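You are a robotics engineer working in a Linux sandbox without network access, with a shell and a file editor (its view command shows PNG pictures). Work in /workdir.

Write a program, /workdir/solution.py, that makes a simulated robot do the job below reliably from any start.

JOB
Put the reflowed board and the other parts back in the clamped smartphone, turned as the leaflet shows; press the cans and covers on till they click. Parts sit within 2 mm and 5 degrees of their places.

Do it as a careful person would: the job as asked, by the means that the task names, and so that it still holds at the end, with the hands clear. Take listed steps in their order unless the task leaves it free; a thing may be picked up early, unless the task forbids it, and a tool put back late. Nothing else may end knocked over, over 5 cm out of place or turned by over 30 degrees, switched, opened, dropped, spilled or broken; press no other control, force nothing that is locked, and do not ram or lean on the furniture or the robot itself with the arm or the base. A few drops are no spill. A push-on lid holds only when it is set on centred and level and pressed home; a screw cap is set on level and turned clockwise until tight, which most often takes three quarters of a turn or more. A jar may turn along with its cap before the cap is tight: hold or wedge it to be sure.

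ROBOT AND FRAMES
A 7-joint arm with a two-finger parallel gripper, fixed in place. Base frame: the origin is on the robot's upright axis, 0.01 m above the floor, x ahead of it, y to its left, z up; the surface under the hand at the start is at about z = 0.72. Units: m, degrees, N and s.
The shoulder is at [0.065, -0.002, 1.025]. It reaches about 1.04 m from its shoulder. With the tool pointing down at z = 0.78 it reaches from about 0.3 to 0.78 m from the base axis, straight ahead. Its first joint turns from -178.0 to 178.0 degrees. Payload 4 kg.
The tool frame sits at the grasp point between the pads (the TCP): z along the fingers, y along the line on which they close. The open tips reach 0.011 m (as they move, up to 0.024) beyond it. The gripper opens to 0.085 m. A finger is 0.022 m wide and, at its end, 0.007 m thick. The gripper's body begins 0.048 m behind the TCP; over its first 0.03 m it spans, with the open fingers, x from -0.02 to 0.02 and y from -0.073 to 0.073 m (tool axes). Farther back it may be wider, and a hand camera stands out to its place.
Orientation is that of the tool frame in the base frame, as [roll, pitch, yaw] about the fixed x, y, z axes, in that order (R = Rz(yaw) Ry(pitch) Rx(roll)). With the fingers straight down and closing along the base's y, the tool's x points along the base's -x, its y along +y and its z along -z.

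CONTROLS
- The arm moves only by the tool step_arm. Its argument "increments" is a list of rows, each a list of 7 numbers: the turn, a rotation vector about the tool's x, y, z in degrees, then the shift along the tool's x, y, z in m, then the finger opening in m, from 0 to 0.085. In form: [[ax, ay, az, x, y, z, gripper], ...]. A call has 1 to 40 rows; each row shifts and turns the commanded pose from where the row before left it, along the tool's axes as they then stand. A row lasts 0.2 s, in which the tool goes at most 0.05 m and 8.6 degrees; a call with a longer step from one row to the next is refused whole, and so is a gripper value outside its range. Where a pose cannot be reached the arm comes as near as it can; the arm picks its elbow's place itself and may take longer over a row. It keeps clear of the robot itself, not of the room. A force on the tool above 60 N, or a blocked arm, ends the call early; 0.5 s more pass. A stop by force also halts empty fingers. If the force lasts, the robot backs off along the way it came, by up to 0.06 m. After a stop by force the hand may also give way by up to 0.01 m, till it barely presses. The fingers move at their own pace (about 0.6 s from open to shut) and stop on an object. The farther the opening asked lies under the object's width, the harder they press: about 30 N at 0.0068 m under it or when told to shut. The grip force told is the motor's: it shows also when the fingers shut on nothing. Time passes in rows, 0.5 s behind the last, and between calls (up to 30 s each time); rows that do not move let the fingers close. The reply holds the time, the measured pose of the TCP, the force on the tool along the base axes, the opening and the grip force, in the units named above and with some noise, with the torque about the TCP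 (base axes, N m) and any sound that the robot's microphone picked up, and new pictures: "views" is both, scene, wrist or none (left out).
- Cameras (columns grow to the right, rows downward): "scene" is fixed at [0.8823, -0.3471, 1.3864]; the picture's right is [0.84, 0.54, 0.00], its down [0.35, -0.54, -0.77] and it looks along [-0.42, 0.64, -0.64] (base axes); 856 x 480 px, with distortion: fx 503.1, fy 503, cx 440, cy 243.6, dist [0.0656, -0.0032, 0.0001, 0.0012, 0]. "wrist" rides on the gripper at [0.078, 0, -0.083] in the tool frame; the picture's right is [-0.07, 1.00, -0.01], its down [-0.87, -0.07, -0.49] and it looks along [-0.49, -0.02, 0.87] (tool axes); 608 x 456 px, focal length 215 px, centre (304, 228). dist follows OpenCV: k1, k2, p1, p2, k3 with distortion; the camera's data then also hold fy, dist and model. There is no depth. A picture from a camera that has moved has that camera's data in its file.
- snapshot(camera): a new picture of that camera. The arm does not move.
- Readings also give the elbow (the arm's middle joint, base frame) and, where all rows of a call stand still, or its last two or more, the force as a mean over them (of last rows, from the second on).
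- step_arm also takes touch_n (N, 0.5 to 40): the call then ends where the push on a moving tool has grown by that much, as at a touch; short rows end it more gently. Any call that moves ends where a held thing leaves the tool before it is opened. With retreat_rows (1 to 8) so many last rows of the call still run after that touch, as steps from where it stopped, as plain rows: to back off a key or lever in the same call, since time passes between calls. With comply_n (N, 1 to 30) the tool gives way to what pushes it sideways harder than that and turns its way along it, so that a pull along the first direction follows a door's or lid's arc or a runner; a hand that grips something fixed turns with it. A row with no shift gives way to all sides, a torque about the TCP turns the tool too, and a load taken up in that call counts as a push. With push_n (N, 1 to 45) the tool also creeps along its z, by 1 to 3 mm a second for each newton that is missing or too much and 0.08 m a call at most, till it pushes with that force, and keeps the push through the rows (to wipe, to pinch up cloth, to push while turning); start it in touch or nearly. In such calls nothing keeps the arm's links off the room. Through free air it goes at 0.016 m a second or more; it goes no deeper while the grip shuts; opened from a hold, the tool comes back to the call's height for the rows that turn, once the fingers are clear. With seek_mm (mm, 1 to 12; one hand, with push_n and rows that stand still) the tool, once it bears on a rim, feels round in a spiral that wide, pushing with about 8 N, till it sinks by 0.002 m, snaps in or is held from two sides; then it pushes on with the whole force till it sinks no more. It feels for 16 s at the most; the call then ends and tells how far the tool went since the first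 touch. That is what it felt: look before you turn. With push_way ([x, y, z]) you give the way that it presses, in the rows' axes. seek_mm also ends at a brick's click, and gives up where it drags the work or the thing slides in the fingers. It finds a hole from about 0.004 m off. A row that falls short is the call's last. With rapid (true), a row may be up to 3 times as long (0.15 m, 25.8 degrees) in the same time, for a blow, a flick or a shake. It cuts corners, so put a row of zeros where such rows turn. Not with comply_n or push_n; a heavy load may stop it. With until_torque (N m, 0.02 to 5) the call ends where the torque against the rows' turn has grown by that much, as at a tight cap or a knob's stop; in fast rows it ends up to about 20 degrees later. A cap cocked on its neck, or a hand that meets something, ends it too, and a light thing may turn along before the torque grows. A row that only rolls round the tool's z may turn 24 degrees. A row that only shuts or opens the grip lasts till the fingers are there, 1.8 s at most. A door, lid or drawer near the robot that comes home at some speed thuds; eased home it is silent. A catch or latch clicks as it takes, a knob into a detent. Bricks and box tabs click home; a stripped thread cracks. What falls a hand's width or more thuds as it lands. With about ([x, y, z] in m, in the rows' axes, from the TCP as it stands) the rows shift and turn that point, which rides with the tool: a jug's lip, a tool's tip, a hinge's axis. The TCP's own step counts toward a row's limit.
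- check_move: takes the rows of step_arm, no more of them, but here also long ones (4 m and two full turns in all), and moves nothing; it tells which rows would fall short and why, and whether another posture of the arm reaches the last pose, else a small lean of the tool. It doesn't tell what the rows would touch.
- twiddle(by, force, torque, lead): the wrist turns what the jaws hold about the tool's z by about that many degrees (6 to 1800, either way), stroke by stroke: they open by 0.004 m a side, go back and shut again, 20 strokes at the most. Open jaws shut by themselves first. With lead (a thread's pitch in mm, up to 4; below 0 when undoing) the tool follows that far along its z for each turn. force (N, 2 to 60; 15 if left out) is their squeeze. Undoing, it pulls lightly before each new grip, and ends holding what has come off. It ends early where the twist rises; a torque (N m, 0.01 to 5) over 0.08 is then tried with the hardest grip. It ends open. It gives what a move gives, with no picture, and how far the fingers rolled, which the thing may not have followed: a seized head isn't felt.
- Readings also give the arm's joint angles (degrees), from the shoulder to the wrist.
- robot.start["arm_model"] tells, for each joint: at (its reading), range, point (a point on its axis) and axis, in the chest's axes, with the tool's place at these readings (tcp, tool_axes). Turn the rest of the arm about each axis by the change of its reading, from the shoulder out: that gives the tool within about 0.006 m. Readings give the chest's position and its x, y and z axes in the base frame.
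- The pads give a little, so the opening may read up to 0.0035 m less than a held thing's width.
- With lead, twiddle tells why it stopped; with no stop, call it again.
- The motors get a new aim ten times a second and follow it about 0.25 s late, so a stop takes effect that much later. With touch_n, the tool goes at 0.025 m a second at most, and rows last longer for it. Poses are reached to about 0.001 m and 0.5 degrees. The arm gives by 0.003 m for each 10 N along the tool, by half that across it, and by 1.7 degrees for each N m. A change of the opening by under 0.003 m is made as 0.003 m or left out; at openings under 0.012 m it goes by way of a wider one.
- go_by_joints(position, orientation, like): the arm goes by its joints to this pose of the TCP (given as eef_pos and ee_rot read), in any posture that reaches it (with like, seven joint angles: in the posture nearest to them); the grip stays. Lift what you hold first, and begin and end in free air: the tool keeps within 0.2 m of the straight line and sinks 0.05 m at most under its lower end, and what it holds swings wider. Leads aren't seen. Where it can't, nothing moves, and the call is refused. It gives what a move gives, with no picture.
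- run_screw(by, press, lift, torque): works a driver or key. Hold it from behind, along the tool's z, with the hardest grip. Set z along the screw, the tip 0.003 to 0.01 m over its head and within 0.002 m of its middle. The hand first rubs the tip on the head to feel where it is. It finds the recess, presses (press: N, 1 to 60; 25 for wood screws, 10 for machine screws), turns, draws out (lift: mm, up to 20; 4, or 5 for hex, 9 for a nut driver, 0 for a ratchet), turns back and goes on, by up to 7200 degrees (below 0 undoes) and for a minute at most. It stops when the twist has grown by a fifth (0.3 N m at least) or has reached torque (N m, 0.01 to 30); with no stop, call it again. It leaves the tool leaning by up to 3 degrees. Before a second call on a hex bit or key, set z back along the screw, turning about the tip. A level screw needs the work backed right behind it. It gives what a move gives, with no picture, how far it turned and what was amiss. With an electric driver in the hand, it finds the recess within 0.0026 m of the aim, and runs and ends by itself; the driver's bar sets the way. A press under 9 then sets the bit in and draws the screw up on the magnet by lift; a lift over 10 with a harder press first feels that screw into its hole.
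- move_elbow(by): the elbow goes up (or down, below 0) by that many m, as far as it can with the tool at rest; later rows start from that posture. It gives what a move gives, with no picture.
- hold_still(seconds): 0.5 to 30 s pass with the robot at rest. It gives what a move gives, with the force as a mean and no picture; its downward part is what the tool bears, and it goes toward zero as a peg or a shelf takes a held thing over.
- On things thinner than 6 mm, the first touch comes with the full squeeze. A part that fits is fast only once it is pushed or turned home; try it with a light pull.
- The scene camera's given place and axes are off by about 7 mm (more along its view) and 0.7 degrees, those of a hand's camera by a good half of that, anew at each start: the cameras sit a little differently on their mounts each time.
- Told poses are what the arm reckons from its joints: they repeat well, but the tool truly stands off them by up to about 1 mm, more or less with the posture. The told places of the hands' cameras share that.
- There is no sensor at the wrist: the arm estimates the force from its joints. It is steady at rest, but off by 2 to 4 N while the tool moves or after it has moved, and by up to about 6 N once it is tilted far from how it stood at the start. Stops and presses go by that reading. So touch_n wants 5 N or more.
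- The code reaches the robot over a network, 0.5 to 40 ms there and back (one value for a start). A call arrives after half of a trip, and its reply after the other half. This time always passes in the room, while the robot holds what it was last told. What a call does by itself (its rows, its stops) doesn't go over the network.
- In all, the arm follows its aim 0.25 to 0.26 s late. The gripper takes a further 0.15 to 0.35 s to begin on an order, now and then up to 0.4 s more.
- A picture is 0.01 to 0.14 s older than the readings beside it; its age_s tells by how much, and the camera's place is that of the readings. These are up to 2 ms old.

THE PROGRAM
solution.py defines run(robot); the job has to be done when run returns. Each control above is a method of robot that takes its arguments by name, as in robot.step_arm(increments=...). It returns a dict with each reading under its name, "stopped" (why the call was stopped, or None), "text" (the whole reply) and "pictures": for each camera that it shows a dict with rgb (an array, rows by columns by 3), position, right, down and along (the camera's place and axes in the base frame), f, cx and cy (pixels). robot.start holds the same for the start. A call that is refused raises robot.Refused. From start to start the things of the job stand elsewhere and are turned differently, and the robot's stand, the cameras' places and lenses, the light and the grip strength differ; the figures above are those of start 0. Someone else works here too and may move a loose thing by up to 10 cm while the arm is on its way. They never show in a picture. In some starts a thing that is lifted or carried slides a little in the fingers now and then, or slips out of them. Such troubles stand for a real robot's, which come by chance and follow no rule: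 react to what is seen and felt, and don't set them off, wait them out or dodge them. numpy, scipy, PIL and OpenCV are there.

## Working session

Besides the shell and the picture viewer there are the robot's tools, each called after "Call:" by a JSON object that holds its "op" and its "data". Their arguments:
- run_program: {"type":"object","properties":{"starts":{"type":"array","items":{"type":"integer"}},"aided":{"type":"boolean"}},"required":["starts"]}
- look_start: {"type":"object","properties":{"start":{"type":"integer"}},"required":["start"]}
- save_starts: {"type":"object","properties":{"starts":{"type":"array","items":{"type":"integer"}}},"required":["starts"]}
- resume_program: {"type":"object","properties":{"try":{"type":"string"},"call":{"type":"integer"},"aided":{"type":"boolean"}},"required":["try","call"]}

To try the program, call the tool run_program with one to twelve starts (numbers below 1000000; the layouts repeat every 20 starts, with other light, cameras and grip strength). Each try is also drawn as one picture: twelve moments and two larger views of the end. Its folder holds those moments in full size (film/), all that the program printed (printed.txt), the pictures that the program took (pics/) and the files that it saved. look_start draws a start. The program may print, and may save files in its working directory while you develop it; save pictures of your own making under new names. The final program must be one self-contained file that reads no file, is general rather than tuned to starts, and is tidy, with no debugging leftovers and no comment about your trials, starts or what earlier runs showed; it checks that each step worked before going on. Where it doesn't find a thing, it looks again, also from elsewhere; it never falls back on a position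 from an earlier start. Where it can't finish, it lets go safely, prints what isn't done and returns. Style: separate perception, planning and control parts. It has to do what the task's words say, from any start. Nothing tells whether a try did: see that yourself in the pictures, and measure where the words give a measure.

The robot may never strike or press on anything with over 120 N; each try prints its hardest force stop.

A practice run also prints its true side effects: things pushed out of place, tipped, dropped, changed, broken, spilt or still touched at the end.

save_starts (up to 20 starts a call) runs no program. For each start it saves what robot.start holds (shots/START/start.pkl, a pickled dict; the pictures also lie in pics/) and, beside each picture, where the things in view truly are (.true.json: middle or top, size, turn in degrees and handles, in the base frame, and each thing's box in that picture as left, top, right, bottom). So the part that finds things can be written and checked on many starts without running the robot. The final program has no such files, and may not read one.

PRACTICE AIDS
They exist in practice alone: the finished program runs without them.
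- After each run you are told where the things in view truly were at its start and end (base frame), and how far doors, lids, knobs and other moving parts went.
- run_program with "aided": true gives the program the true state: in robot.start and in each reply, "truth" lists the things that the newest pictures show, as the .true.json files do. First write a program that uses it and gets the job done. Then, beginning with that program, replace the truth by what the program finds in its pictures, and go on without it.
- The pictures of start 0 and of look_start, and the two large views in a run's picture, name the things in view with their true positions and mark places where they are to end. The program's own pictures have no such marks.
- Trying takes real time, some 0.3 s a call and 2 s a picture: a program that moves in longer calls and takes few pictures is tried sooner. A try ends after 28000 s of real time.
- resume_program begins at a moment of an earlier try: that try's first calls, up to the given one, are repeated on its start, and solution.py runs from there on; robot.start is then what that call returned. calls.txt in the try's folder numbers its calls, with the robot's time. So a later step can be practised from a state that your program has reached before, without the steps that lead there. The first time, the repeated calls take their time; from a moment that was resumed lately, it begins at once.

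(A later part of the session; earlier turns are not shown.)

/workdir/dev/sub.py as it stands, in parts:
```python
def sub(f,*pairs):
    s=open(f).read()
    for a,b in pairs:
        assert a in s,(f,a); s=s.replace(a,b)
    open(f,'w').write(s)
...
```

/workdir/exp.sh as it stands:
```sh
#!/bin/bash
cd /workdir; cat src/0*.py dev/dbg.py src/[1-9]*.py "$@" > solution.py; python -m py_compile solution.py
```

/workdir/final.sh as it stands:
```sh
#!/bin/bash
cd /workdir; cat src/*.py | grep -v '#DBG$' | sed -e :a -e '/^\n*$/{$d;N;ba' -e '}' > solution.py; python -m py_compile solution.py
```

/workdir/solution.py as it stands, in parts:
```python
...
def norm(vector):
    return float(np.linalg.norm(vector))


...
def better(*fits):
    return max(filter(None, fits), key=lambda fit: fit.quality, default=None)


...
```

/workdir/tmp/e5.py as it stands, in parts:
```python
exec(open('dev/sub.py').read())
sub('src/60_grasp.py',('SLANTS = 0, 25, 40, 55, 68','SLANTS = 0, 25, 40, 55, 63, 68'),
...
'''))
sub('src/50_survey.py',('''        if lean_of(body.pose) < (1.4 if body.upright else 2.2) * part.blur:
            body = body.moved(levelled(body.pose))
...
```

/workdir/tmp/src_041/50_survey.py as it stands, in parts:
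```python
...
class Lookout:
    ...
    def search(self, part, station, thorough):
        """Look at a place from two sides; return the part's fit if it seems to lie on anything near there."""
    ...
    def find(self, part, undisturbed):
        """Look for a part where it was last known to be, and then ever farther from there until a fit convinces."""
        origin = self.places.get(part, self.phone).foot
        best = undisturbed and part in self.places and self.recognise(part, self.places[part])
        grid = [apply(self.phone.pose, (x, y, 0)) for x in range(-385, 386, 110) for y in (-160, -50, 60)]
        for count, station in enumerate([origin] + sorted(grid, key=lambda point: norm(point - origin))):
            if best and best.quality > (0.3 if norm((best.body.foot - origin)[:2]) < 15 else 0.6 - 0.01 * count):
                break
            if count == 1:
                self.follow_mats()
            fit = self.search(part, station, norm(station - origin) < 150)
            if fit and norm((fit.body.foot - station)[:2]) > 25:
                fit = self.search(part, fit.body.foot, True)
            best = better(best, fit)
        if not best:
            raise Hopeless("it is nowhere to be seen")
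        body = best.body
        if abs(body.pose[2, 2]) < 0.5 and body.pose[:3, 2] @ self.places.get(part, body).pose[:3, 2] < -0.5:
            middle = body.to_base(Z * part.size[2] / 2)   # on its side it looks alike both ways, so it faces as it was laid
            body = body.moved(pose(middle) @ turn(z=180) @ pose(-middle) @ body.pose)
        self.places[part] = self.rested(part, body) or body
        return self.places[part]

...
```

```bash
cd /workdir && cat > tmp/e6.py <<'EOF'
exec(open('dev/sub.py').read())
sub('src/50_survey.py',
("""            if best and best.quality > (0.3 if norm((best.body.foot - origin)[:2]) < 15 else 0.6 - 0.01 * count):
                break
""",
"""            if best and (not count or best.quality > (0.3 if norm((best.body.foot - origin)[:2]) < 15 else 0.6 - 0.01 * count)):
                break
"""),
("""                fit = self.search(part, fit.body.foot, True)
""",
"""                fit.quality *= 0.8   # it was seen from afar
                fit = better(fit, self.search(part, fit.body.foot, True))
"""))
EOF
python tmp/e6.py && ./final.sh && wc solution.py && (python -m pyflakes solution.py 2>&1 | head); grep -n -i "dbg\|log(\|keep(\|open(\|pickle\|truth\|run 0\|trial" solution.py | head; awk 'length>130' solution.py | wc -l; awk '{ if (length>m) m=length } END {print m}' solution.py
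```

```text
  1970  12475 103334 solution.py
python3.13: No module named pyflakes
419:    red, green, blue = np.moveaxis(np.log(np.maximum(colours, 0) + 20), -1, 0)
682:            trials = np.vstack([best, best[np.arange(count) % len(best)] + width * noise.normal(size=(count, 6))])
683:            scores = sum(e.score(trials @ slope.T) for e, slope in zip(edges, slopes))
684:            best = trials[np.argsort(-scores * np.exp(-0.01 * (trials ** 2).sum(1)), kind="stable")[:10]]
743:    return np.exp(np.average(np.log(scores + 0.01), weights=weights)), np.average(scores - rivals, weights=weights)
3
142
```

```bash
cd /workdir && cat src/10_shapes.py src/15_parts.py | grep -v '#DBG$'
```

```text
# =============================================================================================
# Shapes: solids made of upright prisms
# =============================================================================================

PAINTS = {
    "unknown": (0, 0, 0), "hidden": (0, 0, 0), "black": (50, 50, 52), "silver": (170, 170, 170),
    "white": (185, 185, 185), "lens": (45, 45, 85), "blue": (60, 82, 128), "green": (58, 86, 72),
    "yellow": (170, 138, 70), "copper": (135, 88, 62), "orange": (165, 100, 40), "red": (165, 45, 25),
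    "navy": (42, 66, 120), "teal": (25, 95, 100),
}
PAINT = {name: index for index, name in enumerate(PAINTS)}
UNKNOWN, HIDDEN, BLACK = PAINT["unknown"], PAINT["hidden"], PAINT["black"]
COLOURS = np.array(list(PAINTS.values()), float)
METALS = ("silver", "yellow", "copper")


class Prism:
    """A convex outline between two heights. A hollow prism is cut out of those before it."""

    def __init__(self, outline, heights, paint, side=None, hollow=False):
        self.outline, (self.low, self.high), self.hollow = np.array(outline, float), heights, hollow
        self.paint = PAINT[paint]
        self.side = PAINT[side or ("unknown" if paint in METALS else paint)]  # metal sides mirror the room
        along = unit(np.roll(self.outline, -1, 0) - self.outline)
        walls = np.column_stack([along[:, 1], -along[:, 0], np.zeros(len(along))])
        self.normals = np.vstack([Z, -Z, walls])
        self.offsets = np.r_[self.high, -self.low, (walls[:, :2] * self.outline).sum(1)]

    def moved(self, T):
        """The prism shifted and turned about the upright."""
        names = list(PAINTS)
        return Prism(self.outline @ T[:2, :2].T + T[:2, 3], T[2, 3] + np.array([self.low, self.high]),
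                     names[self.paint], names[self.side], self.hollow)

    def cut(self, origin, rays, up):
        """Where rays enter and leave, and whether that is by a face that looks up and by one that looks down."""
        slope, facing = self.normals @ rays.T + 1e-12, self.normals @ up
        reach = (self.offsets - self.normals @ origin)[:, None] / slope
        enter, leave = np.where(slope < 0, reach, -1e9).max(0), np.where(slope > 0, reach, 1e9).min(0)
        return enter, leave, (enter == reach[facing > 0.7]).any(0), (leave == reach[facing < -0.7]).any(0)

    def rim(self, spacing):
        """Points along the upper and the lower outline and up the corners of a tall box, and their tangents."""
        sides = np.roll(self.outline, -1, 0) - self.outline
        ends = np.cumsum(np.linalg.norm(sides, axis=1))
        count = max(8, int(ends[-1] / spacing))
        way = (np.arange(count) + 0.5) * ends[-1] / count
        which = np.searchsorted(ends, way)
        along = unit(sides)[which]
        flat = self.outline[which] + sides[which] - (ends[which] - way)[:, None] * along
        lines = [(np.insert(flat, 2, height, 1), np.insert(along, 2, 0, 1))
                 for height in (self.high, self.low)[:1 + (self.high - self.low >= 0.25)]]
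        if len(self.outline) == 4 and self.high - self.low > 3:
            lines += [(np.insert(self.outline, 2, height, 1), np.tile(Z, (4, 1)))
                      for height in np.linspace(self.low + 0.8, self.high - 0.8, 4)]
        return tuple(map(np.vstack, zip(*lines)))


def box(centre, size, heights, paint, radius=0.0, **options):
    outline = []
    for quarter, sign in enumerate([(1, 1), (-1, 1), (-1, -1), (1, -1)]):
        pivot = np.add(centre, np.multiply(sign, np.divide(size, 2) - radius))
        angles = np.radians(90 * quarter + np.linspace(0, 90, 5 if radius else 1))
        outline.extend(pivot + radius * np.column_stack([np.cos(angles), np.sin(angles)]))
    return Prism(outline, heights, paint, **options)


def disc(centre, diameter, heights, paint, **options):
    angles = np.radians(np.arange(0, 360, 18))
    return Prism(centre + diameter / 2 * np.column_stack([np.cos(angles), np.sin(angles)]), heights, paint, **options)


@dataclass
class Body:
    """Prisms at a pose and a scale."""
    prisms: list
    pose: np.ndarray
    scale: float = 1.0

    def moved(self, T):
        return Body(self.prisms, T, self.scale)

    def to_base(self, points):
        return apply(self.pose, self.scale * np.asarray(points, float))

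    def points(self):
        """The corners of all its prisms."""
        return self.to_base(np.vstack([np.insert(prism.outline, 2, height, 1)
                                       for prism in self.prisms for height in (prism.low, prism.high)]))

    @property
    def foot(self):
        """The place under its middle on which it rests."""
        low, high = self.points.min(0), self.points.max(0)
        return self.pose[:3, 3] if self.upright else np.append((low + high)[:2] / 2, low[2])

    @property
    def upright(self):
        return tilt_of(self.pose) < 45

    def cast(self, origin, rays):
        """Distance to the body and its paint along unit rays."""
        origin, rays = apply(inv(self.pose), origin) / self.scale, rays @ self.pose[:3, :3]
        depth, paint = np.full(len(rays), np.inf), np.full(len(rays), UNKNOWN)
        side = paint.copy()
        for prism in self.prisms:
            enter, leave, by_top, by_floor = prism.cut(origin, rays, self.pose[2, :3])
            if prism.hollow:
                hit = (enter < depth + 1e-3) & (depth < leave)
                depth[hit], paint[hit] = leave[hit], np.where(by_floor, prism.paint, side)[hit]
            else:
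                hit = (enter > 0) & (enter < leave) & (enter < depth + 1e-3)
                depth[hit], paint[hit], side[hit] = enter[hit], np.where(by_top, prism.paint, prism.side)[hit], prism.side
        return depth * self.scale, paint


def cast(bodies, origin, rays):
    """Distance, paint and number of the first body that each ray meets."""
    depth, paint = map(np.array, zip(*[body.cast(origin, rays) for body in bodies]))
    first, each = depth.argmin(0), np.arange(len(rays))
    return depth[first, each], paint[first, each], np.where(np.isfinite(depth.min(0)), first, -1)


# =============================================================================================
# Shapes: the phone, its parts and the fingers, at nominal size
#
# The phone's frame has y toward the camera end and z = 0 on top of the chassis. A part's frame
# lies in the middle of its foot, turned as the leaflet shows it in the phone.
# =============================================================================================

POCKET_DEPTH = 1.9
PLAY = 0.5
STAND, MAT, BENCH = -16.0, -23.5, -29.0       # heights of the stands on the mats, the mats and the bench
BENCH_TOP = (-480, -212), (480, 160)           # where loose things may lie
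CAP_X, CAP_WIDTH, CAP_TOP = 13.9, 17.5, 2.1   # the card tray's outer cap
FINGER_WIDTH = 22.0


@dataclass(eq=False)
class Part:
    name: str
    kind: str          # "pocket", "can", "cover", "tray" or "back": how it is fitted
    seat: tuple        # its place in the phone's frame
    size: tuple        # length, width and height of the block that the fingers take
    symmetry: int      # how many turns of it are alike
    prisms: list
    hollow: float = 0.0  # how far it sinks over a narrow stand
    knobs: tuple = ()    # foot and size of other blocks by which it can be lifted

    def pattern(self):
        return Pattern(self.prisms, self.symmetry)

    def patterns(self):
        """How it looks on each face on which it may land after a fall."""
        length, width, height = map(float, self.size)
        edge = X if length >= width else Y
        return ([self.pattern] + [self._rolled(180 * edge, self.symmetry)] * (max(length, width) < 50)
                + [self._rolled(90 * edge) for _ in range(height > 0.25 * min(length, width))])

    def leanings(self):
        """How it looks on end or, if it is large enough, leaning against something."""
        edges = [rot(Z * 90 * quarter) @ X for quarter in range(max(1, 4 // self.symmetry))]
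        angles = (22, 40, 65, 90, 115, 140, 158) if self.pattern.radius > 9 else [90] * (self.symmetry < 4)
        patterns = [self._rolled(angle * edge) for edge in edges for angle in angles]
        return [pattern for pattern in patterns if pattern.patches and len(pattern.points) > 8]

    def _rolled(self, vector, symmetry=1):
        T = turn(*vector)
        points = Body(self.prisms, T).points
        return Pattern(self.prisms, symmetry, pose(-(points.min(0) + np.ptp(points, axis=0) * (0.5, 0.5, 0))) @ T)

    def seat_in(self, phone):
        return phone.pose @ pose(phone.scale * np.array(self.seat))

    def height_on(self, level, phone):
        """The height of its foot when it lies on that level."""
        return phone.pose[2, 3] + phone.scale * (level - self.hollow * (level == STAND))

    @property
    def thin(self):
        """Whether it is too low for upright fingers to take it off a flat surface."""
        return self.size[2] <= 3

    @property
    def blur(self):
        """By how many degrees a picture may mistake its turn or tilt."""
        return 60 / self.pattern.radius

    def off_seat(self, body, phone):
        """The body's pose relative to the part's seat."""
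        return min(self.like_poses(inv(self.seat_in(phone)) @ body.pose), key=lambda T: abs(yaw_of(T)))

    def like_poses(self, T):
        return [T @ turn(z=360 * i / self.symmetry) for i in range(self.symmetry)]


def label(centre, size, height, paint):
    return box(centre, size, (height, height + 0.02), paint)


def spot(centre, diameter, height, paint):
    return disc(centre, diameter, (height, height + 0.02), paint)


def block(name, place, size, paint, symmetry, *details):
    return Part(name, "pocket", (*place, -POCKET_DEPTH), size, symmetry,
                [box((0, 0), size[:2], (0, size[2]), paint), *details])


def camera(name, place, width, height, paint):
    return block(name, place, (width, width, height), paint, 4,
                 disc((0, 0), 0.76 * width, (height, height + 0.75), "black"),
                 spot((0, 0), 0.4 * width, height + 0.75, "lens"))


def fence(centre, size):
    return [box(centre, size, (2.2, 3.3), "silver"),
            box(centre, np.subtract(size, 2), (2.2, 3.3), "green", side="unknown", hollow=True)]


def can(name, place, fence_size):
    size = (*np.add(fence_size, 1.7), 1.8)
    holes = [spot(np.multiply(fence_size, corner) / 4, 0.8, 1.8, "black") for corner in itertools.product((-1, 1), (-1, 1))]
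    return Part(name, "can", (*place, 0.4), size, 2, [box((0, 0), size[:2], (0, 1.8), "silver"), *holes], 1.3)


def cover(name, place, size, patch, paint):
    lips = [box((0, side * (size[1] - 1) / 2), (size[0], 1), (0, 2.2), "black") for side in (-1, 1)]
    return Part(name, "cover", (*place, 0.0), (*size, 3.0), 2,
                [box((0, 0), size, (2.2, 3), "black"), *lips, label((0, 0), patch, 3, paint)], 2.2)


def back_cover():
    prisms = [box((0, 0), (66, 140), (0, 6.5), "blue", radius=7), box((-22.5, 46.1), (15.7, 41), (6.5, 7.9), "black", radius=4)]
    for y, diameter in ((59, 11.2), (44.5, 9.1), (31.5, 7.4)):
        prisms += [spot((-22.5, y), diameter, 7.9, "white"), spot((-22.5, y), 0.64 * diameter, 7.92, "lens")]
    return Part("back cover", "back", (0, 0, -1.5), (66, 140, 6.5), 1, prisms)


PARTS = [  # by the leaflet's steps; within a step, in the order that leaves the fingers most room
    Part("reflowed main board", "pocket", (8.5, 38.5, -POCKET_DEPTH), (42, 35, 2.2), 1,
         [box((0, 0), (42, 35), (1, 2.2), "green"), *fence((6.5, 1), (22, 24)), *fence((-13, 7), (11, 14)),
          box((-13, -11), (11.3, 4.1), (2.2, 2.9), "white", side="unknown")]),
    can("small shield can", (-4.5, 45.5), (11, 14)),
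    can("large shield can", (15, 39.5), (22, 24)),
    camera("wide camera", (-22.5, 44.5), 10.5, 4.7, "yellow"),
    camera("macro camera", (-22.5, 31.5), 8.5, 4.3, "copper"),
    camera("main camera", (-22.5, 59), 13, 5.3, "silver"),
    camera("selfie camera", (0, 62.8), 7, 3.3, "black"),
    block("earpiece", (17, 62.8), (13, 6.5, 3.7), "silver", 2, label((0, 0), (9, 3), 3.7, "black")),
    Part("port board", "pocket", (-10, -57.5, -POCKET_DEPTH), (21, 16, 1.2), 1,
         [box((0, 0), (21, 16), (0, 1.2), "green", side="blue"), label((0, 0), (21, 16), 1.2, "blue"),
          box((0, -4.3), (8.7, 7), (1.2, 3.7), "silver")], knobs=(((0, -4.3, 1.2), (8.7, 7, 2.5)),)),
    block("audio jack", (-26, -58.5), (7, 14, 4.1), "black", 1, box((0, -5), (7.1, 4.1), (0.2, 4.2), "white")),
    Part("coin motor", "pocket", (7.2, -57.5, -POCKET_DEPTH), (9, 9, 3.6), 24,
         [disc((0, 0), 9, (0, 3.6), "silver"), spot((0, 0), 6.4, 3.6, "navy")]),
    block("loudspeaker", (21.8, -57.5), (15.5, 16, 4.3), "black", 1, label((0, -3), (12.3, 8.2), 4.3, "silver")),
    block("phone battery", (0, -13.8), (56, 64, 4.5), "black", 1, label((0, 28.1), (56, 7.8), 4.5, "orange")),
    cover("lower cover", (-4.4, -57.5), (34, 19.5), (22.2, 5.2), "silver"),
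    cover("board cover", (8.5, 38.5), (45, 38), (30, 22), "orange"),
    Part("card tray", "tray", (20.2, 36.1, -4.1), (26, 15, 1.3), 1,
         [box((0, 0), (26, 15), (0, 1.3), "silver"), box((CAP_X, 0), (1.8, CAP_WIDTH), (-0.5, CAP_TOP), "blue"),
          label((-0.5, 0), (7, 6), 1.3, "yellow")], knobs=(((CAP_X, 0, -0.5), (1.8, CAP_WIDTH, CAP_TOP + 0.5)),)),
    back_cover(),
]


def chassis():
    floor = 0.25 - POCKET_DEPTH
    prisms = [box((0, 0), (66, 140), (-7, -1.5), "unknown", radius=7), box((0, 0), (63, 137), (-3, 0), "black", radius=5)]
    for part in PARTS:
        if part.kind == "pocket":
            prisms.append(box(part.seat[:2], np.add(part.size[:2], PLAY), (floor, 0), "white", hollow=True))
    return [*prisms, label((-10, -13.8), (12, 64), floor, "orange")]


def clamps():
    return [prism for end in (-1, 1)
            for prism in (box((0, end * 79), (39, 17), (-20, -2), "red"), spot((0, end * 80.5), 8, -2, "white"))]


def fixture():
    """The base plate, its two bolted tabs and the clamps."""
    return [box((0, 0), (100, 190), (BENCH, -21), "unknown"),
            *(box((side * 61, 0), (22, 24), (BENCH, -22), "unknown") for side in (-1, 1)), *clamps()]


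def tip_length(gap):
    """How far the fingertips reach beyond the tool point."""
    return float(np.interp(gap, (0, 6, 18, 27, 36, 45, 54, 60, 66, 72, 78, 85),
                           (23.8, 24.3, 24.0, 23.6, 22.9, 21.6, 20.0, 18.7, 17.3, 15.5, 13.6, 10.8)))


def fingers(tool, gap):
    """A generous hull of the fingers, for telling what they hide."""
    tip, prisms = tip_length(gap), []
    for side in (-1, 1):
        prisms.append(box((0, side * (gap / 2 + 3.6)), (23.5, 8), (tip - 38, tip + 0.5), "hidden"))
        prisms.append(box((0, side * (gap / 2 + 7)), (20, 13), (tip - 38, tip - 3), "hidden"))
        prisms.append(box((0, side * (gap / 2 + 24)), (36, 50), (-60, tip - 33), "hidden"))
    return Body([*prisms, box((0, 0), (60, 150), (-80, -40), "hidden")], tool)
```

Call:
{"op": "run_program", "data": {"starts": [120,121,122,123,124,125,126,127,128,129,130,131]}}

```text
start 120: the program ran to its end; ended at 1089 s after 888 calls; force stops 0; side effects: none; picture: runs/042_start120/film.png
truly, at the start (base frame, m): reflowed main board middle [0.435, 0.513, 0.736], turned -33.0 degrees; main camera middle [0.365, 0.483, 0.738], turned 130.0 degrees; wide camera middle [0.407, 0.455, 0.737], turned -39.0 degrees; macro camera middle [0.288, 0.477, 0.737], turned -34.0 degrees; earpiece middle [0.244, 0.507, 0.736], turned -30.0 degrees; audio jack middle [0.33, 0.443, 0.737], turned -140.0 degrees; loudspeaker middle [0.377, 0.407, 0.737], turned 145.0 degrees; port board middle [0.325, 0.357, 0.736], turned -27.0 degrees; phone battery middle [0.697, 0.306, 0.737], turned 150.0 degrees; card tray middle [0.565, 0.169, 0.735], turned 111.0 degrees; large shield can middle [0.383, 0.555, 0.734], turned 147.0 degrees; small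 shield can middle [0.331, 0.596, 0.734], turned -126.0 degrees; board cover middle [0.624, 0.228, 0.734], turned 122.0 degrees; lower cover middle [0.248, 0.416, 0.734], turned -25.0 degrees; back cover middle [0.764, 0.104, 0.728], turned 131.0 degrees; blue parts board middle [0.683, 0.202, 0.727], turned -44.0 degrees
truly, at the end (base frame, m): card tray middle [0.58, 0.376, 0.747], turned -39.0 degrees; back cover middle [0.538, 0.36, 0.754], turned -39.0 degrees; blue parts board middle [0.683, 0.202, 0.727], turned -44.0 degrees; leaflet middle [0.715, 0.555, 0.86], turned -42.0 degrees; blue parts board middle [0.321, 0.475, 0.727], turned -38.0 degrees

start 121: the program ran to its end; ended at 2025 s after 1506 calls; force stops 0; side effects: none; picture: runs/042_start121/film.png
truly, at the start (base frame, m): reflowed main board middle [0.648, 0.274, 0.753], turned 61.0 degrees; main camera middle [0.587, 0.263, 0.754], turned -89.0 degrees; wide camera middle [0.589, 0.315, 0.754], turned -99.0 degrees; loudspeaker middle [0.535, 0.267, 0.753], turned -78.0 degrees; port board middle [0.475, 0.277, 0.753], turned -76.0 degrees; phone battery middle [0.675, -0.024, 0.753], turned -98.0 degrees; card tray middle [0.504, -0.032, 0.752], turned -82.0 degrees; large shield can middle [0.648, 0.334, 0.751], turned 93.0 degrees; small shield can middle [0.65, 0.395, 0.751], turned 176.0 degrees; board cover middle [0.575, -0.029, 0.75], turned 89.0 degrees; lower cover middle [0.473, 0.354, 0.75], turned 88.0 degrees; back cover middle [0.509, -0.294, 0.742], turned 70.0 degrees
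truly, at the end (base frame, m): back cover middle [0.606, 0.093, 0.769], turned -92.0 degrees; blue parts board middle [0.605, -0.083, 0.745], turned -83.0 degrees; leaflet middle [0.88, 0.056, 0.88], turned -91.0 degrees; blue parts board middle [0.556, 0.337, 0.745], turned -92.0 degrees

start 122: the program ran to its end; ended at 1124 s after 903 calls; force stops 0; side effects: none; picture: runs/042_start122/film.png
truly, at the start (base frame, m): reflowed main board middle [0.468, 0.378, 0.752], turned -25.0 degrees; main camera middle [0.437, 0.313, 0.753], turned 131.0 degrees; wide camera middle [0.401, 0.349, 0.753], turned -32.0 degrees; macro camera middle [0.364, 0.383, 0.753], turned -63.0 degrees; earpiece middle [0.286, 0.371, 0.752], turned -31.0 degrees; audio jack middle [0.365, 0.305, 0.752], turned 47.0 degrees; loudspeaker middle [0.41, 0.269, 0.752], turned -60.0 degrees; port board middle [0.355, 0.222, 0.752], turned 137.0 degrees; phone battery middle [0.741, 0.09, 0.752], turned 118.0 degrees; card tray middle [0.58, -0.003, 0.751], turned -73.0 degrees; large shield can middle [0.421, 0.413, 0.75], turned -33.0 degrees; small shield can middle [0.371, 0.454, 0.75], turned 54.0 degrees; board cover middle [0.656, 0.043, 0.749], turned 117.0 degrees; lower cover middle [0.287, 0.283, 0.749], turned 142.0 degrees; back cover middle [0.617, -0.122, 0.745], turned 10.0 degrees; blue parts board middle [0.358, 0.337, 0.743], turned -39.0 degrees
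truly, at the end (base frame, m): back cover middle [0.564, 0.196, 0.769], turned -51.0 degrees; blue parts board middle [0.7, 0.003, 0.743], turned -58.0 degrees; blue parts board middle [0.359, 0.338, 0.743], turned -39.0 degrees; leaflet middle [0.696, 0.472, 0.861], turned -52.0 degrees

start 123: the program ran to its end; ended at 1300 s after 1082 calls; force stops 0; side effects: none; picture: runs/042_start123/film.png
truly, at the start (base frame, m): reflowed main board middle [0.436, 0.51, 0.745], turned 101.0 degrees; main camera middle [0.407, 0.452, 0.746], turned 118.0 degrees; wide camera middle [0.294, 0.484, 0.746], turned 166.0 degrees; macro camera middle [0.33, 0.526, 0.746], turned -51.0 degrees; selfie camera middle [0.292, 0.563, 0.745], turned 137.0 degrees; earpiece middle [0.251, 0.519, 0.745], turned -46.0 degrees; audio jack middle [0.33, 0.447, 0.745], turned -139.0 degrees; loudspeaker middle [0.37, 0.413, 0.745], turned 154.0 degrees; port board middle [0.311, 0.367, 0.745], turned 149.0 degrees; phone battery middle [0.665, 0.319, 0.745], turned -12.0 degrees; card tray middle [0.567, 0.156, 0.744], turned 158.0 degrees; large shield can middle [0.393, 0.554, 0.743], turned 141.0 degrees; small shield can middle [0.346, 0.599, 0.743], turned 36.0 degrees; board cover middle [0.614, 0.226, 0.742], turned 172.0 degrees; lower cover middle [0.246, 0.432, 0.742], turned -44.0 degrees; back cover middle [0.609, 0.052, 0.736], turned 52.0 degrees
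truly, at the end (base frame, m): back cover middle [0.512, 0.363, 0.762], turned -40.0 degrees; blue parts board middle [0.673, 0.215, 0.736], turned -30.0 degrees; leaflet middle [0.654, 0.614, 0.859], turned -41.0 degrees; blue parts board middle [0.324, 0.482, 0.736], turned -44.0 degrees

start 124: the program ran to its end; ended at 1021 s after 841 calls; force stops 0; side effects: none; picture: runs/042_start124/film.png
truly, at the start (base frame, m): reflowed main board middle [0.342, 0.415, 0.751], turned 117.0 degrees; main camera middle [0.268, 0.34, 0.752], turned -29.0 degrees; wide camera middle [0.279, 0.41, 0.752], turned -48.0 degrees; macro camera middle [0.247, 0.443, 0.752], turned 102.0 degrees; selfie camera middle [0.208, 0.413, 0.751], turned -62.0 degrees; earpiece middle [0.238, 0.377, 0.751], turned -50.0 degrees; coin motor middle [0.216, 0.482, 0.751], turned -26.0 degrees; loudspeaker middle [0.309, 0.375, 0.751], turned 110.0 degrees; port board middle [0.213, 0.308, 0.751], turned 122.0 degrees; phone battery middle [0.585, 0.157, 0.752], turned -22.0 degrees; card tray middle [0.452, 0.06, 0.75], turned -75.0 degrees; large shield can middle [0.305, 0.463, 0.749], turned -48.0 degrees; small shield can middle [0.268, 0.508, 0.749], turned -136.0 degrees; board cover middle [0.512, 0.098, 0.749], turned -73.0 degrees; lower cover middle [0.164, 0.371, 0.749], turned 138.0 degrees; back cover middle [0.682, 0.011, 0.744], turned -15.0 degrees
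truly, at the end (base frame, m): back cover middle [0.446, 0.286, 0.766], turned -44.0 degrees; leaflet middle [0.659, 0.438, 0.875], turned -44.0 degrees; blue parts board middle [0.238, 0.405, 0.743], turned -51.0 degrees; blue parts board middle [0.556, 0.069, 0.743], turned -54.0 degrees

start 125: the program ran to its end; ended at 1061 s after 828 calls; force stops 0; side effects: none; picture: runs/042_start125/film.png
truly, at the start (base frame, m): reflowed main board middle [0.544, 0.504, 0.751], turned 170.0 degrees; main camera middle [0.516, 0.455, 0.753], turned -59.0 degrees; wide camera middle [0.478, 0.487, 0.752], turned -34.0 degrees; loudspeaker middle [0.484, 0.417, 0.752], turned 147.0 degrees; port board middle [0.432, 0.374, 0.751], turned -179.0 degrees; phone battery middle [0.788, 0.184, 0.752], turned 104.0 degrees; card tray middle [0.616, 0.159, 0.75], turned -72.0 degrees; large shield can middle [0.498, 0.547, 0.749], turned -39.0 degrees; small shield can middle [0.453, 0.586, 0.749], turned -136.0 degrees; board cover middle [0.697, 0.166, 0.749], turned 101.0 degrees; lower cover middle [0.368, 0.428, 0.749], turned 143.0 degrees; back cover middle [0.796, 0.013, 0.744], turned 89.0 degrees; blue parts board middle [0.437, 0.477, 0.743], turned -41.0 degrees
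truly, at the end (base frame, m): back cover middle [0.611, 0.323, 0.767], turned -47.0 degrees; blue parts board middle [0.437, 0.478, 0.743], turned -41.0 degrees; blue parts board middle [0.724, 0.119, 0.743], turned -78.0 degrees; leaflet middle [0.867, 0.451, 0.87], turned -49.0 degrees

start 126: the program ran to its end; ended at 5961 s after 3006 calls; force stops 1, the hardest at 80 N; side effects: none; picture: runs/042_start126/film.png
truly, at the start (base frame, m): reflowed main board middle [0.454, 0.564, 0.75], turned -35.0 degrees; main camera middle [0.448, 0.505, 0.751], turned -56.0 degrees; wide camera middle [0.403, 0.526, 0.751], turned -180.0 degrees; macro camera middle [0.357, 0.55, 0.751], turned -34.0 degrees; selfie camera middle [0.333, 0.502, 0.75], turned 165.0 degrees; earpiece middle [0.291, 0.524, 0.75], turned -10.0 degrees; audio jack middle [0.377, 0.48, 0.75], turned 60.0 degrees; loudspeaker middle [0.42, 0.461, 0.75], turned -9.0 degrees; port board middle [0.39, 0.404, 0.75], turned 1.0 degrees; phone battery middle [0.668, 0.276, 0.751], turned 155.0 degrees; card tray middle [0.532, 0.159, 0.749], turned -45.0 degrees; large shield can middle [0.405, 0.592, 0.748], turned 155.0 degrees; small shield can middle [0.35, 0.62, 0.748], turned 52.0 degrees; board cover middle [0.601, 0.209, 0.748], turned -61.0 degrees; lower cover middle [0.307, 0.442, 0.748], turned 154.0 degrees; back cover middle [0.684, 0.136, 0.747], turned 146.0 degrees
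truly, at the end (base frame, m): main camera middle [0.57, 0.397, 0.765], turned -45.0 degrees; wide camera middle [0.559, 0.387, 0.765], turned 134.0 degrees; macro camera middle [0.55, 0.379, 0.765], turned -44.0 degrees; selfie camera middle [0.583, 0.389, 0.766], turned -39.0 degrees; earpiece middle [0.599, 0.372, 0.764], turned -46.0 degrees; audio jack middle [0.484, 0.319, 0.764], turned -46.0 degrees; loudspeaker middle [0.517, 0.286, 0.764], turned -46.0 degrees; phone battery middle [0.534, 0.331, 0.764], turned -45.0 degrees; card tray middle [0.583, 0.351, 0.76], turned -46.0 degrees; board cover middle [0.576, 0.361, 0.767], turned -44.0 degrees; lower cover middle [0.5, 0.304, 0.766], turned 134.0 degrees; back cover middle [0.685, 0.136, 0.747], turned 146.0 degrees; blue parts board middle [0.648, 0.185, 0.742], turned -44.0 degrees; leaflet middle [0.789, 0.41, 0.865], turned -48.0 degrees; blue parts board middle [0.364, 0.508, 0.742], turned -26.0 degrees
Not done: the selfie camera is not fitted, because it is nowhere to be seen.
Not done: the card tray is not fitted, because the fingers did not get hold of it.
Not done: the back cover is not fitted, because the selfie camera is missing under it.

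start 127: the program ran to its end; ended at 1117 s after 908 calls; force stops 0; side effects: none; picture: runs/042_start127/film.png
truly, at the start (base frame, m): reflowed main board middle [0.564, -0.09, 0.754], turned -102.0 degrees; main camera middle [0.502, -0.099, 0.756], turned -109.0 degrees; wide camera middle [0.509, -0.048, 0.755], turned -88.0 degrees; macro camera middle [0.514, 0.003, 0.755], turned -103.0 degrees; earpiece middle [0.462, 0.06, 0.754], turned -87.0 degrees; coin motor middle [0.457, 0.008, 0.754], turned -95.0 degrees; audio jack middle [0.453, -0.043, 0.755], turned -9.0 degrees; loudspeaker middle [0.449, -0.09, 0.755], turned 87.0 degrees; port board middle [0.38, -0.083, 0.755], turned 111.0 degrees; phone battery middle [0.589, -0.411, 0.755], turned 101.0 degrees; card tray middle [0.411, -0.368, 0.753], turned -108.0 degrees; large shield can middle [0.573, -0.028, 0.752], turned 90.0 degrees; small shield can middle [0.579, 0.035, 0.752], turned 178.0 degrees; board cover middle [0.498, -0.393, 0.752], turned -106.0 degrees; lower cover middle [0.39, 0.01, 0.752], turned 92.0 degrees; back cover middle [0.461, -0.585, 0.746], turned -111.0 degrees
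truly, at the end (base frame, m): back cover middle [0.522, -0.229, 0.771], turned -96.0 degrees; blue parts board middle [0.475, -0.019, 0.746], turned -95.0 degrees; blue parts board middle [0.502, -0.451, 0.746], turned -101.0 degrees; leaflet middle [0.796, -0.274, 0.87], turned -93.0 degrees

start 128: the program ran to its end; ended at 1041 s after 824 calls; force stops 0; side effects: none; picture: runs/042_start128/film.png
truly, at the start (base frame, m): reflowed main board middle [0.608, 0.009, 0.747], turned 76.0 degrees; main camera middle [0.554, -0.006, 0.749], turned -84.0 degrees; wide camera middle [0.496, 0.087, 0.748], turned -76.0 degrees; macro camera middle [0.551, 0.042, 0.748], turned -103.0 degrees; selfie camera middle [0.544, 0.139, 0.747], turned -89.0 degrees; earpiece middle [0.491, 0.135, 0.747], turned -78.0 degrees; coin motor middle [0.547, 0.09, 0.747], turned -76.0 degrees; audio jack middle [0.497, 0.039, 0.748], turned 0.0 degrees; loudspeaker middle [0.502, -0.008, 0.748], turned -72.0 degrees; port board middle [0.439, -0.009, 0.747], turned 119.0 degrees; phone battery middle [0.554, -0.327, 0.748], turned 62.0 degrees; card tray middle [0.379, -0.299, 0.746], turned 69.0 degrees; large shield can middle [0.607, 0.07, 0.745], turned 95.0 degrees; small shield can middle [0.603, 0.13, 0.745], turned 1.0 degrees; board cover middle [0.459, -0.317, 0.745], turned -107.0 degrees; lower cover middle [0.431, 0.078, 0.745], turned 102.0 degrees
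truly, at the end (base frame, m): back cover middle [0.514, -0.152, 0.763], turned -86.0 degrees; blue parts board middle [0.515, 0.062, 0.739], turned -87.0 degrees; blue parts board middle [0.474, -0.37, 0.739], turned -95.0 degrees; leaflet middle [0.78, -0.069, 0.857], turned -88.0 degrees

start 129: the program ran to its end; ended at 1165 s after 932 calls; force stops 0; side effects: none; picture: runs/042_start129/film.png
truly, at the start (base frame, m): reflowed main board middle [0.66, 0.307, 0.747], turned 113.0 degrees; main camera middle [0.603, 0.278, 0.749], turned 73.0 degrees; wide camera middle [0.583, 0.376, 0.749], turned 113.0 degrees; macro camera middle [0.596, 0.328, 0.748], turned 86.0 degrees; earpiece middle [0.519, 0.419, 0.748], turned -71.0 degrees; audio jack middle [0.54, 0.317, 0.748], turned 7.0 degrees; loudspeaker middle [0.551, 0.267, 0.748], turned 93.0 degrees; port board middle [0.482, 0.259, 0.748], turned -74.0 degrees; phone battery middle [0.731, -0.039, 0.748], turned 106.0 degrees; card tray middle [0.538, -0.048, 0.747], turned -85.0 degrees; large shield can middle [0.652, 0.366, 0.745], turned 106.0 degrees; small shield can middle [0.639, 0.429, 0.745], turned 1.0 degrees; board cover middle [0.622, -0.05, 0.745], turned 72.0 degrees; lower cover middle [0.464, 0.353, 0.745], turned -75.0 degrees; back cover middle [0.685, -0.219, 0.741], turned 102.0 degrees
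truly, at the end (base frame, m): card tray middle [0.693, 0.119, 0.759], turned -84.0 degrees; back cover middle [0.654, 0.136, 0.765], turned -84.0 degrees; blue parts board middle [0.553, 0.349, 0.739], turned -78.0 degrees; blue parts board middle [0.647, -0.104, 0.739], turned -85.0 degrees; leaflet middle [0.933, 0.146, 0.862], turned -85.0 degrees

start 130: the program ran to its end; ended at 1032 s after 864 calls; force stops 0; side effects: none; picture: runs/042_start130/film.png
truly, at the start (base frame, m): reflowed main board middle [0.682, 0.223, 0.75], turned 53.0 degrees; main camera middle [0.611, 0.219, 0.751], turned -95.0 degrees; wide camera middle [0.623, 0.273, 0.751], turned -95.0 degrees; audio jack middle [0.566, 0.285, 0.75], turned -16.0 degrees; loudspeaker middle [0.559, 0.238, 0.75], turned -108.0 degrees; port board middle [0.488, 0.253, 0.75], turned -93.0 degrees; phone battery middle [0.702, -0.108, 0.75], turned -98.0 degrees; card tray middle [0.516, -0.085, 0.749], turned -94.0 degrees; large shield can middle [0.69, 0.285, 0.747], turned 83.0 degrees; small shield can middle [0.704, 0.348, 0.747], turned -13.0 degrees; board cover middle [0.599, -0.101, 0.747], turned 97.0 degrees; lower cover middle [0.509, 0.349, 0.747], turned 84.0 degrees; back cover middle [0.628, -0.313, 0.741], turned 102.0 degrees; blue parts board middle [0.592, 0.306, 0.741], turned -102.0 degrees
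truly, at the end (base frame, m): back cover middle [0.608, 0.078, 0.767], turned -90.0 degrees; blue parts board middle [0.593, 0.308, 0.741], turned -102.0 degrees; blue parts board middle [0.616, -0.158, 0.741], turned -94.0 degrees; leaflet middle [0.884, 0.04, 0.87], turned -91.0 degrees

start 131: the program ran to its end; ended at 1084 s after 912 calls; force stops 0; side effects: none; picture: runs/042_start131/film.png
truly, at the start (base frame, m): reflowed main board middle [0.411, 0.389, 0.736], turned -78.0 degrees; main camera middle [0.352, 0.358, 0.738], turned -100.0 degrees; wide camera middle [0.34, 0.41, 0.737], turned -42.0 degrees; macro camera middle [0.267, 0.453, 0.737], turned 95.0 degrees; selfie camera middle [0.312, 0.515, 0.737], turned -79.0 degrees; earpiece middle [0.256, 0.501, 0.736], turned -69.0 degrees; coin motor middle [0.324, 0.463, 0.736], turned 122.0 degrees; audio jack middle [0.28, 0.398, 0.737], turned 9.0 degrees; loudspeaker middle [0.289, 0.345, 0.737], turned -62.0 degrees; port board middle [0.224, 0.336, 0.737], turned 100.0 degrees; phone battery middle [0.665, 0.164, 0.737], turned 105.0 degrees; card tray middle [0.507, 0.054, 0.735], turned -58.0 degrees; large shield can middle [0.392, 0.452, 0.734], turned 106.0 degrees; small shield can middle [0.377, 0.516, 0.734], turned 17.0 degrees; board cover middle [0.579, 0.103, 0.734], turned 124.0 degrees; lower cover middle [0.201, 0.424, 0.734], turned -74.0 degrees
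truly, at the end (base frame, m): back cover middle [0.482, 0.254, 0.754], turned -51.0 degrees; blue parts board middle [0.629, 0.063, 0.728], turned -55.0 degrees; leaflet middle [0.711, 0.399, 0.851], turned -53.0 degrees; blue parts board middle [0.294, 0.428, 0.728], turned -77.0 degrees
```

View /workdir/runs/042_start126/film.png

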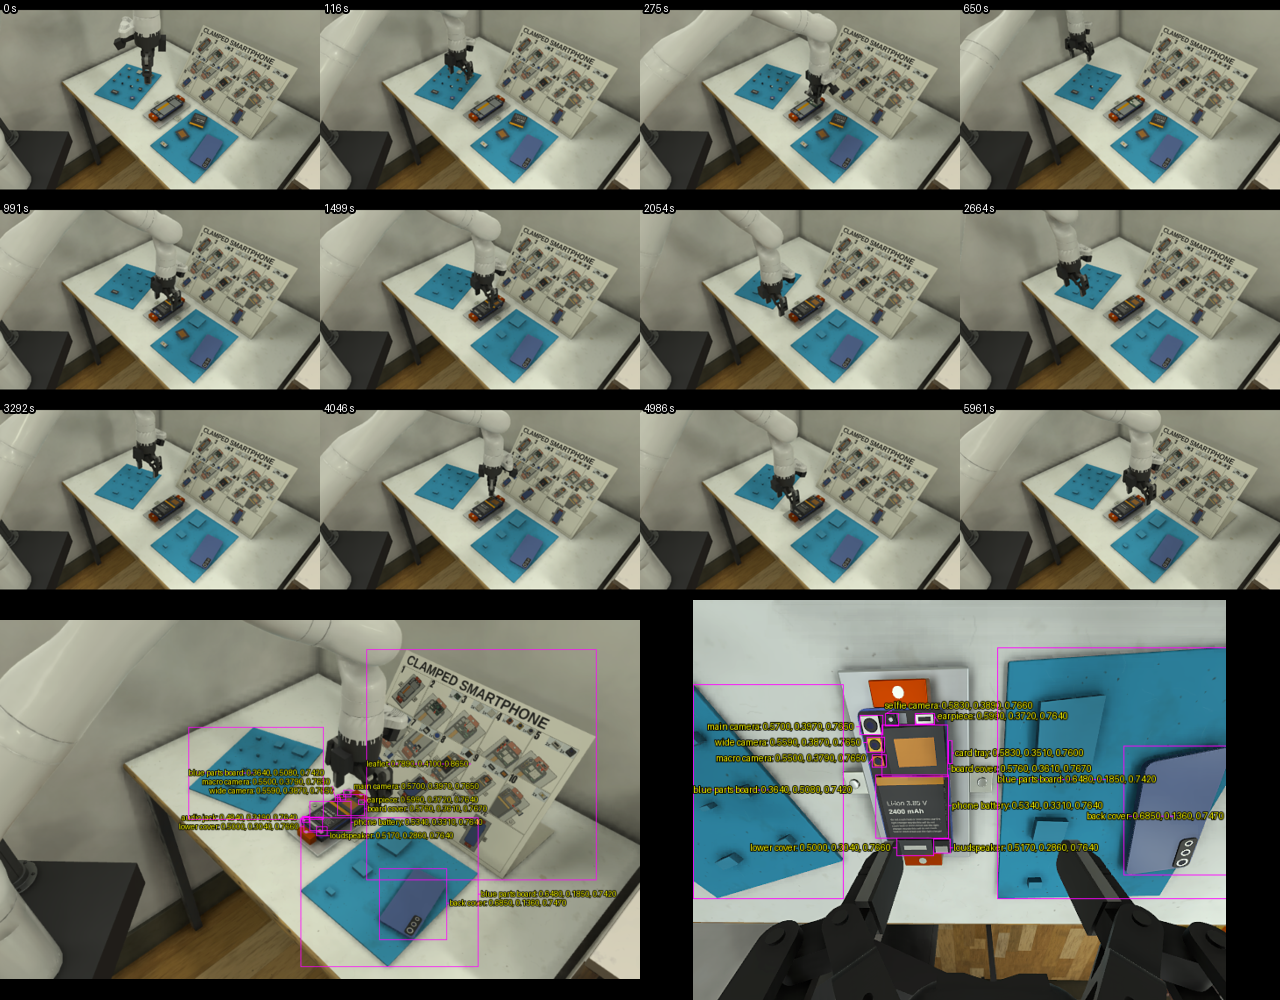

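```bash
cd /workdir; ls runs/042_start126 runs/042_start126/film | head -40; ls runs/042_start126/pics | wc -l; head -c 1500 runs/042_start126/calls.txt; echo; cat tmp/cl.py; cat dev/dbg.py
```

```text
runs/042_start126:
calls.txt
film
film.png
pics
printed.txt
solution.py

runs/042_start126/film:
00_0s.png
01_116s.png
02_275s.png
03_650s.png
04_991s.png
05_1499s.png
06_2054s.png
07_2664s.png
08_3292s.png
09_4046s.png
10_4986s.png
11_5961s.png
1968
1 12.0 s go_by_joints
2 12.7 s step_arm
3 18.2 s go_by_joints
4 18.9 s step_arm
5 23.8 s go_by_joints
6 24.5 s step_arm
7 29.2 s go_by_joints
8 29.9 s step_arm
9 34.8 s go_by_joints
10 35.5 s step_arm
11 40.8 s go_by_joints
12 41.5 s step_arm
13 45.2 s go_by_joints
14 45.9 s step_arm
15 49.4 s go_by_joints
16 50.1 s step_arm
17 51.7 s step_arm
18 57.3 s go_by_joints
19 58.2 s step_arm
20 58.9 s step_arm
21 59.6 s step_arm
22 60.4 s step_arm
23 61.1 s step_arm
24 61.8 s step_arm
25 62.5 s step_arm
26 63.2 s step_arm
27 63.9 s step_arm
28 64.6 s step_arm
29 65.3 s step_arm
30 66.0 s step_arm
31 66.8 s step_arm
32 67.5 s step_arm
33 68.2 s step_arm
34 69.3 s step_arm
35 71.0 s step_arm
36 73.1 s go_by_joints
37 74.5 s step_arm
38 76.5 s go_by_joints
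39 77.2 s step_arm
40 79.8 s go_by_joints
41 80.5 s step_arm
42 82.6 s go_by_joints
43 83.3 s step_arm
44 85.7 s go_by_joints
45 86.4 s step_arm
46 88.0 s go_by_joints
47 88.7 s step_arm
48 91.8 s go_by_joints
49 92.5 s step_arm
50 94.6 s go_by_joints
51 95.3 s step_arm
52 115.6 s go_by_joints
53 116.3 s step_arm
54 117.5 s go_by_joints
55 118.2 s step_arm
56 120.2 s go_by_joints
57 120.9 s step_arm
58 121.8 s go_by_joints
59 122.9 s step_arm
60 124.0 s step_arm
61 124.7 s step_arm
62 125.6 s step_arm
63 126.3 s step_arm
64 127.2 s step_arm
65 128.4 s step_arm
66 129.6 s step_arm
67 130.8 s step_arm
68 131.8 s step_arm
69 133.0 s step_arm
70 135.6 s go_by_joints
71 136.3 s step_arm
72 137.1 s go_by_joints
73 137.8 s step_arm
74 138.5
"""cl.py RUN a b: calls a..b as fingertip positions in the phone's frame"""
exec(open('/workdir/dev/lib.py').read())
import re
d=glob.glob(f'runs/{sys.argv[1]}*')[0]; P,S=ld(d+'/012.pkl')['phone']; L=open(d+'/calls_log.txt').read().split('\n'); print('scale',round(S,3))
for r in sys.argv[2:]:
  a,b=map(int,(r.split('-')*2)[:2])
  for l in L[a:b+1]:
    g=[np.array(x.replace(',',' ').split(),float) for x in re.findall(r'\[(.*?)\]',l)[:4]]; gap,sq=map(float,re.search(r'gap (\S+) (\S+)',l).groups())
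    T=inv(P)@pose(g[0],Rotation.from_euler('xyz',g[2],degrees=True).as_matrix())
    print(l.split()[0],apply(T,Z*tip_length(gap)).round(1),'head',round(wrap(bearing(T[:3,1])+90)),'slant',round(180-tilt_of(T)),'err',g[1].round(1),'F',g[3],gap,sq,l.split(str(sq),1)[-1][-60:] if '|' in l or 'heard' in l else '')
import pickle, time
np.set_printoptions(suppress=True, precision=2, linewidth=220)
TRUTH = {}
TRIED = collections.deque(maxlen=50)
CALLS = [-1]
NP = [0]
_calls = open('calls_log.txt', 'a'); _log = open('log.txt', 'a')
def d6(T): return np.r_[T[:3,3],rotvec(T)].round(2)
def fmt(a):
    if isinstance(a,np.ndarray): return '['+' '.join(f'{v:.2f}'.rstrip('0').rstrip('.') for v in (d6(a) if a.shape==(4,4) else a.ravel()))+']'
    return f'{a:.3g}' if isinstance(a,(float,np.floating)) and abs(a)<1 else f'{a:.3f}'.rstrip('0') if isinstance(a,(float,np.floating)) else str(a)
def log(*a): print(f'{CALLS[0]}/{NP[0]}',*map(fmt,a),file=_log,flush=True)
def hook(arm):
    o = arm.reply; CALLS[0] += 1
    for t in o.get('truth') or []: TRUTH[t['name']] = t
    known = ('time', 'eef_pos', 'ee_rot', 'force', 'wrist_torque', 'finger_gap', 'grasp_force', 'joint', 'elbow', 'chest', 'mean force', 'stops so far')
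    extra = [l for l in o['text'].split('\n') if not l.startswith(known)]
    print(CALLS[0], o['time'], fmt(arm.tool[:3, 3]), 'err', fmt(arm.tool[:3, 3] - getattr(arm, 'aim', arm.tool)[:3, 3]), o['ee_rot'], 'F', o['force'], 'gap', round(arm.gap, 1), o['grasp_force'], ' | '.join(extra), file=_calls, flush=True)
    if any(extra): log('  !',*extra)
def keep(lookout):
    NP[0]+=1; o=dict(lookout.arm.reply); p=dict(o['pictures']['wrist']); p['rgb']=cv2.imencode('.png',p['rgb'])[1]; o['pictures']={'wrist':p}
    o.update(mount=lookout.mount,gain=lookout.gain,phone=lookout.phone and (lookout.phone.pose,lookout.phone.scale))
    pickle.dump(o,open(f'{NP[0]:03d}.pkl','wb'))


def true_pose(name):
    t=TRUTH.get(name)
    return t and (np.append(1000*np.array(t['centre'][:2]),1000*t['foot_top_z'][0]),t['yaw'],t.get('tilt'))
def off_truth(part,body):
    t=true_pose(part.name)
    return t and np.r_[body.pose[:3,3]-t[0],wrap(yaw_of(body.pose)-t[1],360/part.symmetry),tilt_of(body.pose),t[2]].round(1)
PHONE=[]
def true_seat(part):
    t=true_pose(part.name); S=part.seat_in(PHONE[0])
    return t and np.r_[apply(inv(S),t[0]),wrap(t[1]-yaw_of(S),360/part.symmetry),t[2]].round(1)


def fault(job, part, grasp, target): pass
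def misplace(job, part, T): return T
```

```bash
cd /workdir && ./exp.sh && echo ok
```

```text
ok
```

Call:
{"op": "run_program", "data": {"starts": [126,121], "aided": true}}

```text
start 126: the program ran to its end; ended at 1020 s after 851 calls; force stops 0; side effects: none; picture: runs/043_start126/film.png
truly, at the start (base frame, m): reflowed main board middle [0.454, 0.564, 0.75], turned -35.0 degrees; main camera middle [0.448, 0.505, 0.751], turned -56.0 degrees; wide camera middle [0.403, 0.526, 0.751], turned -180.0 degrees; macro camera middle [0.357, 0.55, 0.751], turned -34.0 degrees; selfie camera middle [0.333, 0.502, 0.75], turned 165.0 degrees; earpiece middle [0.291, 0.524, 0.75], turned -10.0 degrees; audio jack middle [0.377, 0.48, 0.75], turned 60.0 degrees; loudspeaker middle [0.42, 0.461, 0.75], turned -9.0 degrees; port board middle [0.39, 0.404, 0.75], turned 1.0 degrees; phone battery middle [0.668, 0.276, 0.751], turned 155.0 degrees; card tray middle [0.532, 0.159, 0.749], turned -45.0 degrees; large shield can middle [0.405, 0.592, 0.748], turned 155.0 degrees; small shield can middle [0.35, 0.62, 0.748], turned 52.0 degrees; board cover middle [0.601, 0.209, 0.748], turned -61.0 degrees; lower cover middle [0.307, 0.442, 0.748], turned 154.0 degrees; back cover middle [0.684, 0.136, 0.747], turned 146.0 degrees
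truly, at the end (base frame, m): card tray middle [0.587, 0.347, 0.76], turned -47.0 degrees; back cover middle [0.543, 0.341, 0.766], turned -46.0 degrees; blue parts board middle [0.648, 0.184, 0.742], turned -44.0 degrees; blue parts board middle [0.365, 0.508, 0.742], turned -26.0 degrees; leaflet middle [0.789, 0.41, 0.865], turned -48.0 degrees

start 121: the program ran to its end; ended at 1019 s after 846 calls; force stops 0; side effects: none; picture: runs/043_start121/film.png
truly, at the start (base frame, m): reflowed main board middle [0.648, 0.274, 0.753], turned 61.0 degrees; main camera middle [0.587, 0.263, 0.754], turned -89.0 degrees; wide camera middle [0.589, 0.315, 0.754], turned -99.0 degrees; loudspeaker middle [0.535, 0.267, 0.753], turned -78.0 degrees; port board middle [0.475, 0.277, 0.753], turned -76.0 degrees; phone battery middle [0.675, -0.024, 0.753], turned -98.0 degrees; card tray middle [0.504, -0.032, 0.752], turned -82.0 degrees; large shield can middle [0.648, 0.334, 0.751], turned 93.0 degrees; small shield can middle [0.65, 0.395, 0.751], turned 176.0 degrees; board cover middle [0.575, -0.029, 0.75], turned 89.0 degrees; lower cover middle [0.473, 0.354, 0.75], turned 88.0 degrees; back cover middle [0.509, -0.294, 0.742], turned 70.0 degrees
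truly, at the end (base frame, m): card tray middle [0.641, 0.071, 0.763], turned -92.0 degrees; back cover middle [0.606, 0.093, 0.769], turned -92.0 degrees; blue parts board middle [0.605, -0.083, 0.745], turned -83.0 degrees; blue parts board middle [0.555, 0.337, 0.745], turned -92.0 degrees; leaflet middle [0.88, 0.056, 0.88], turned -91.0 degrees
```

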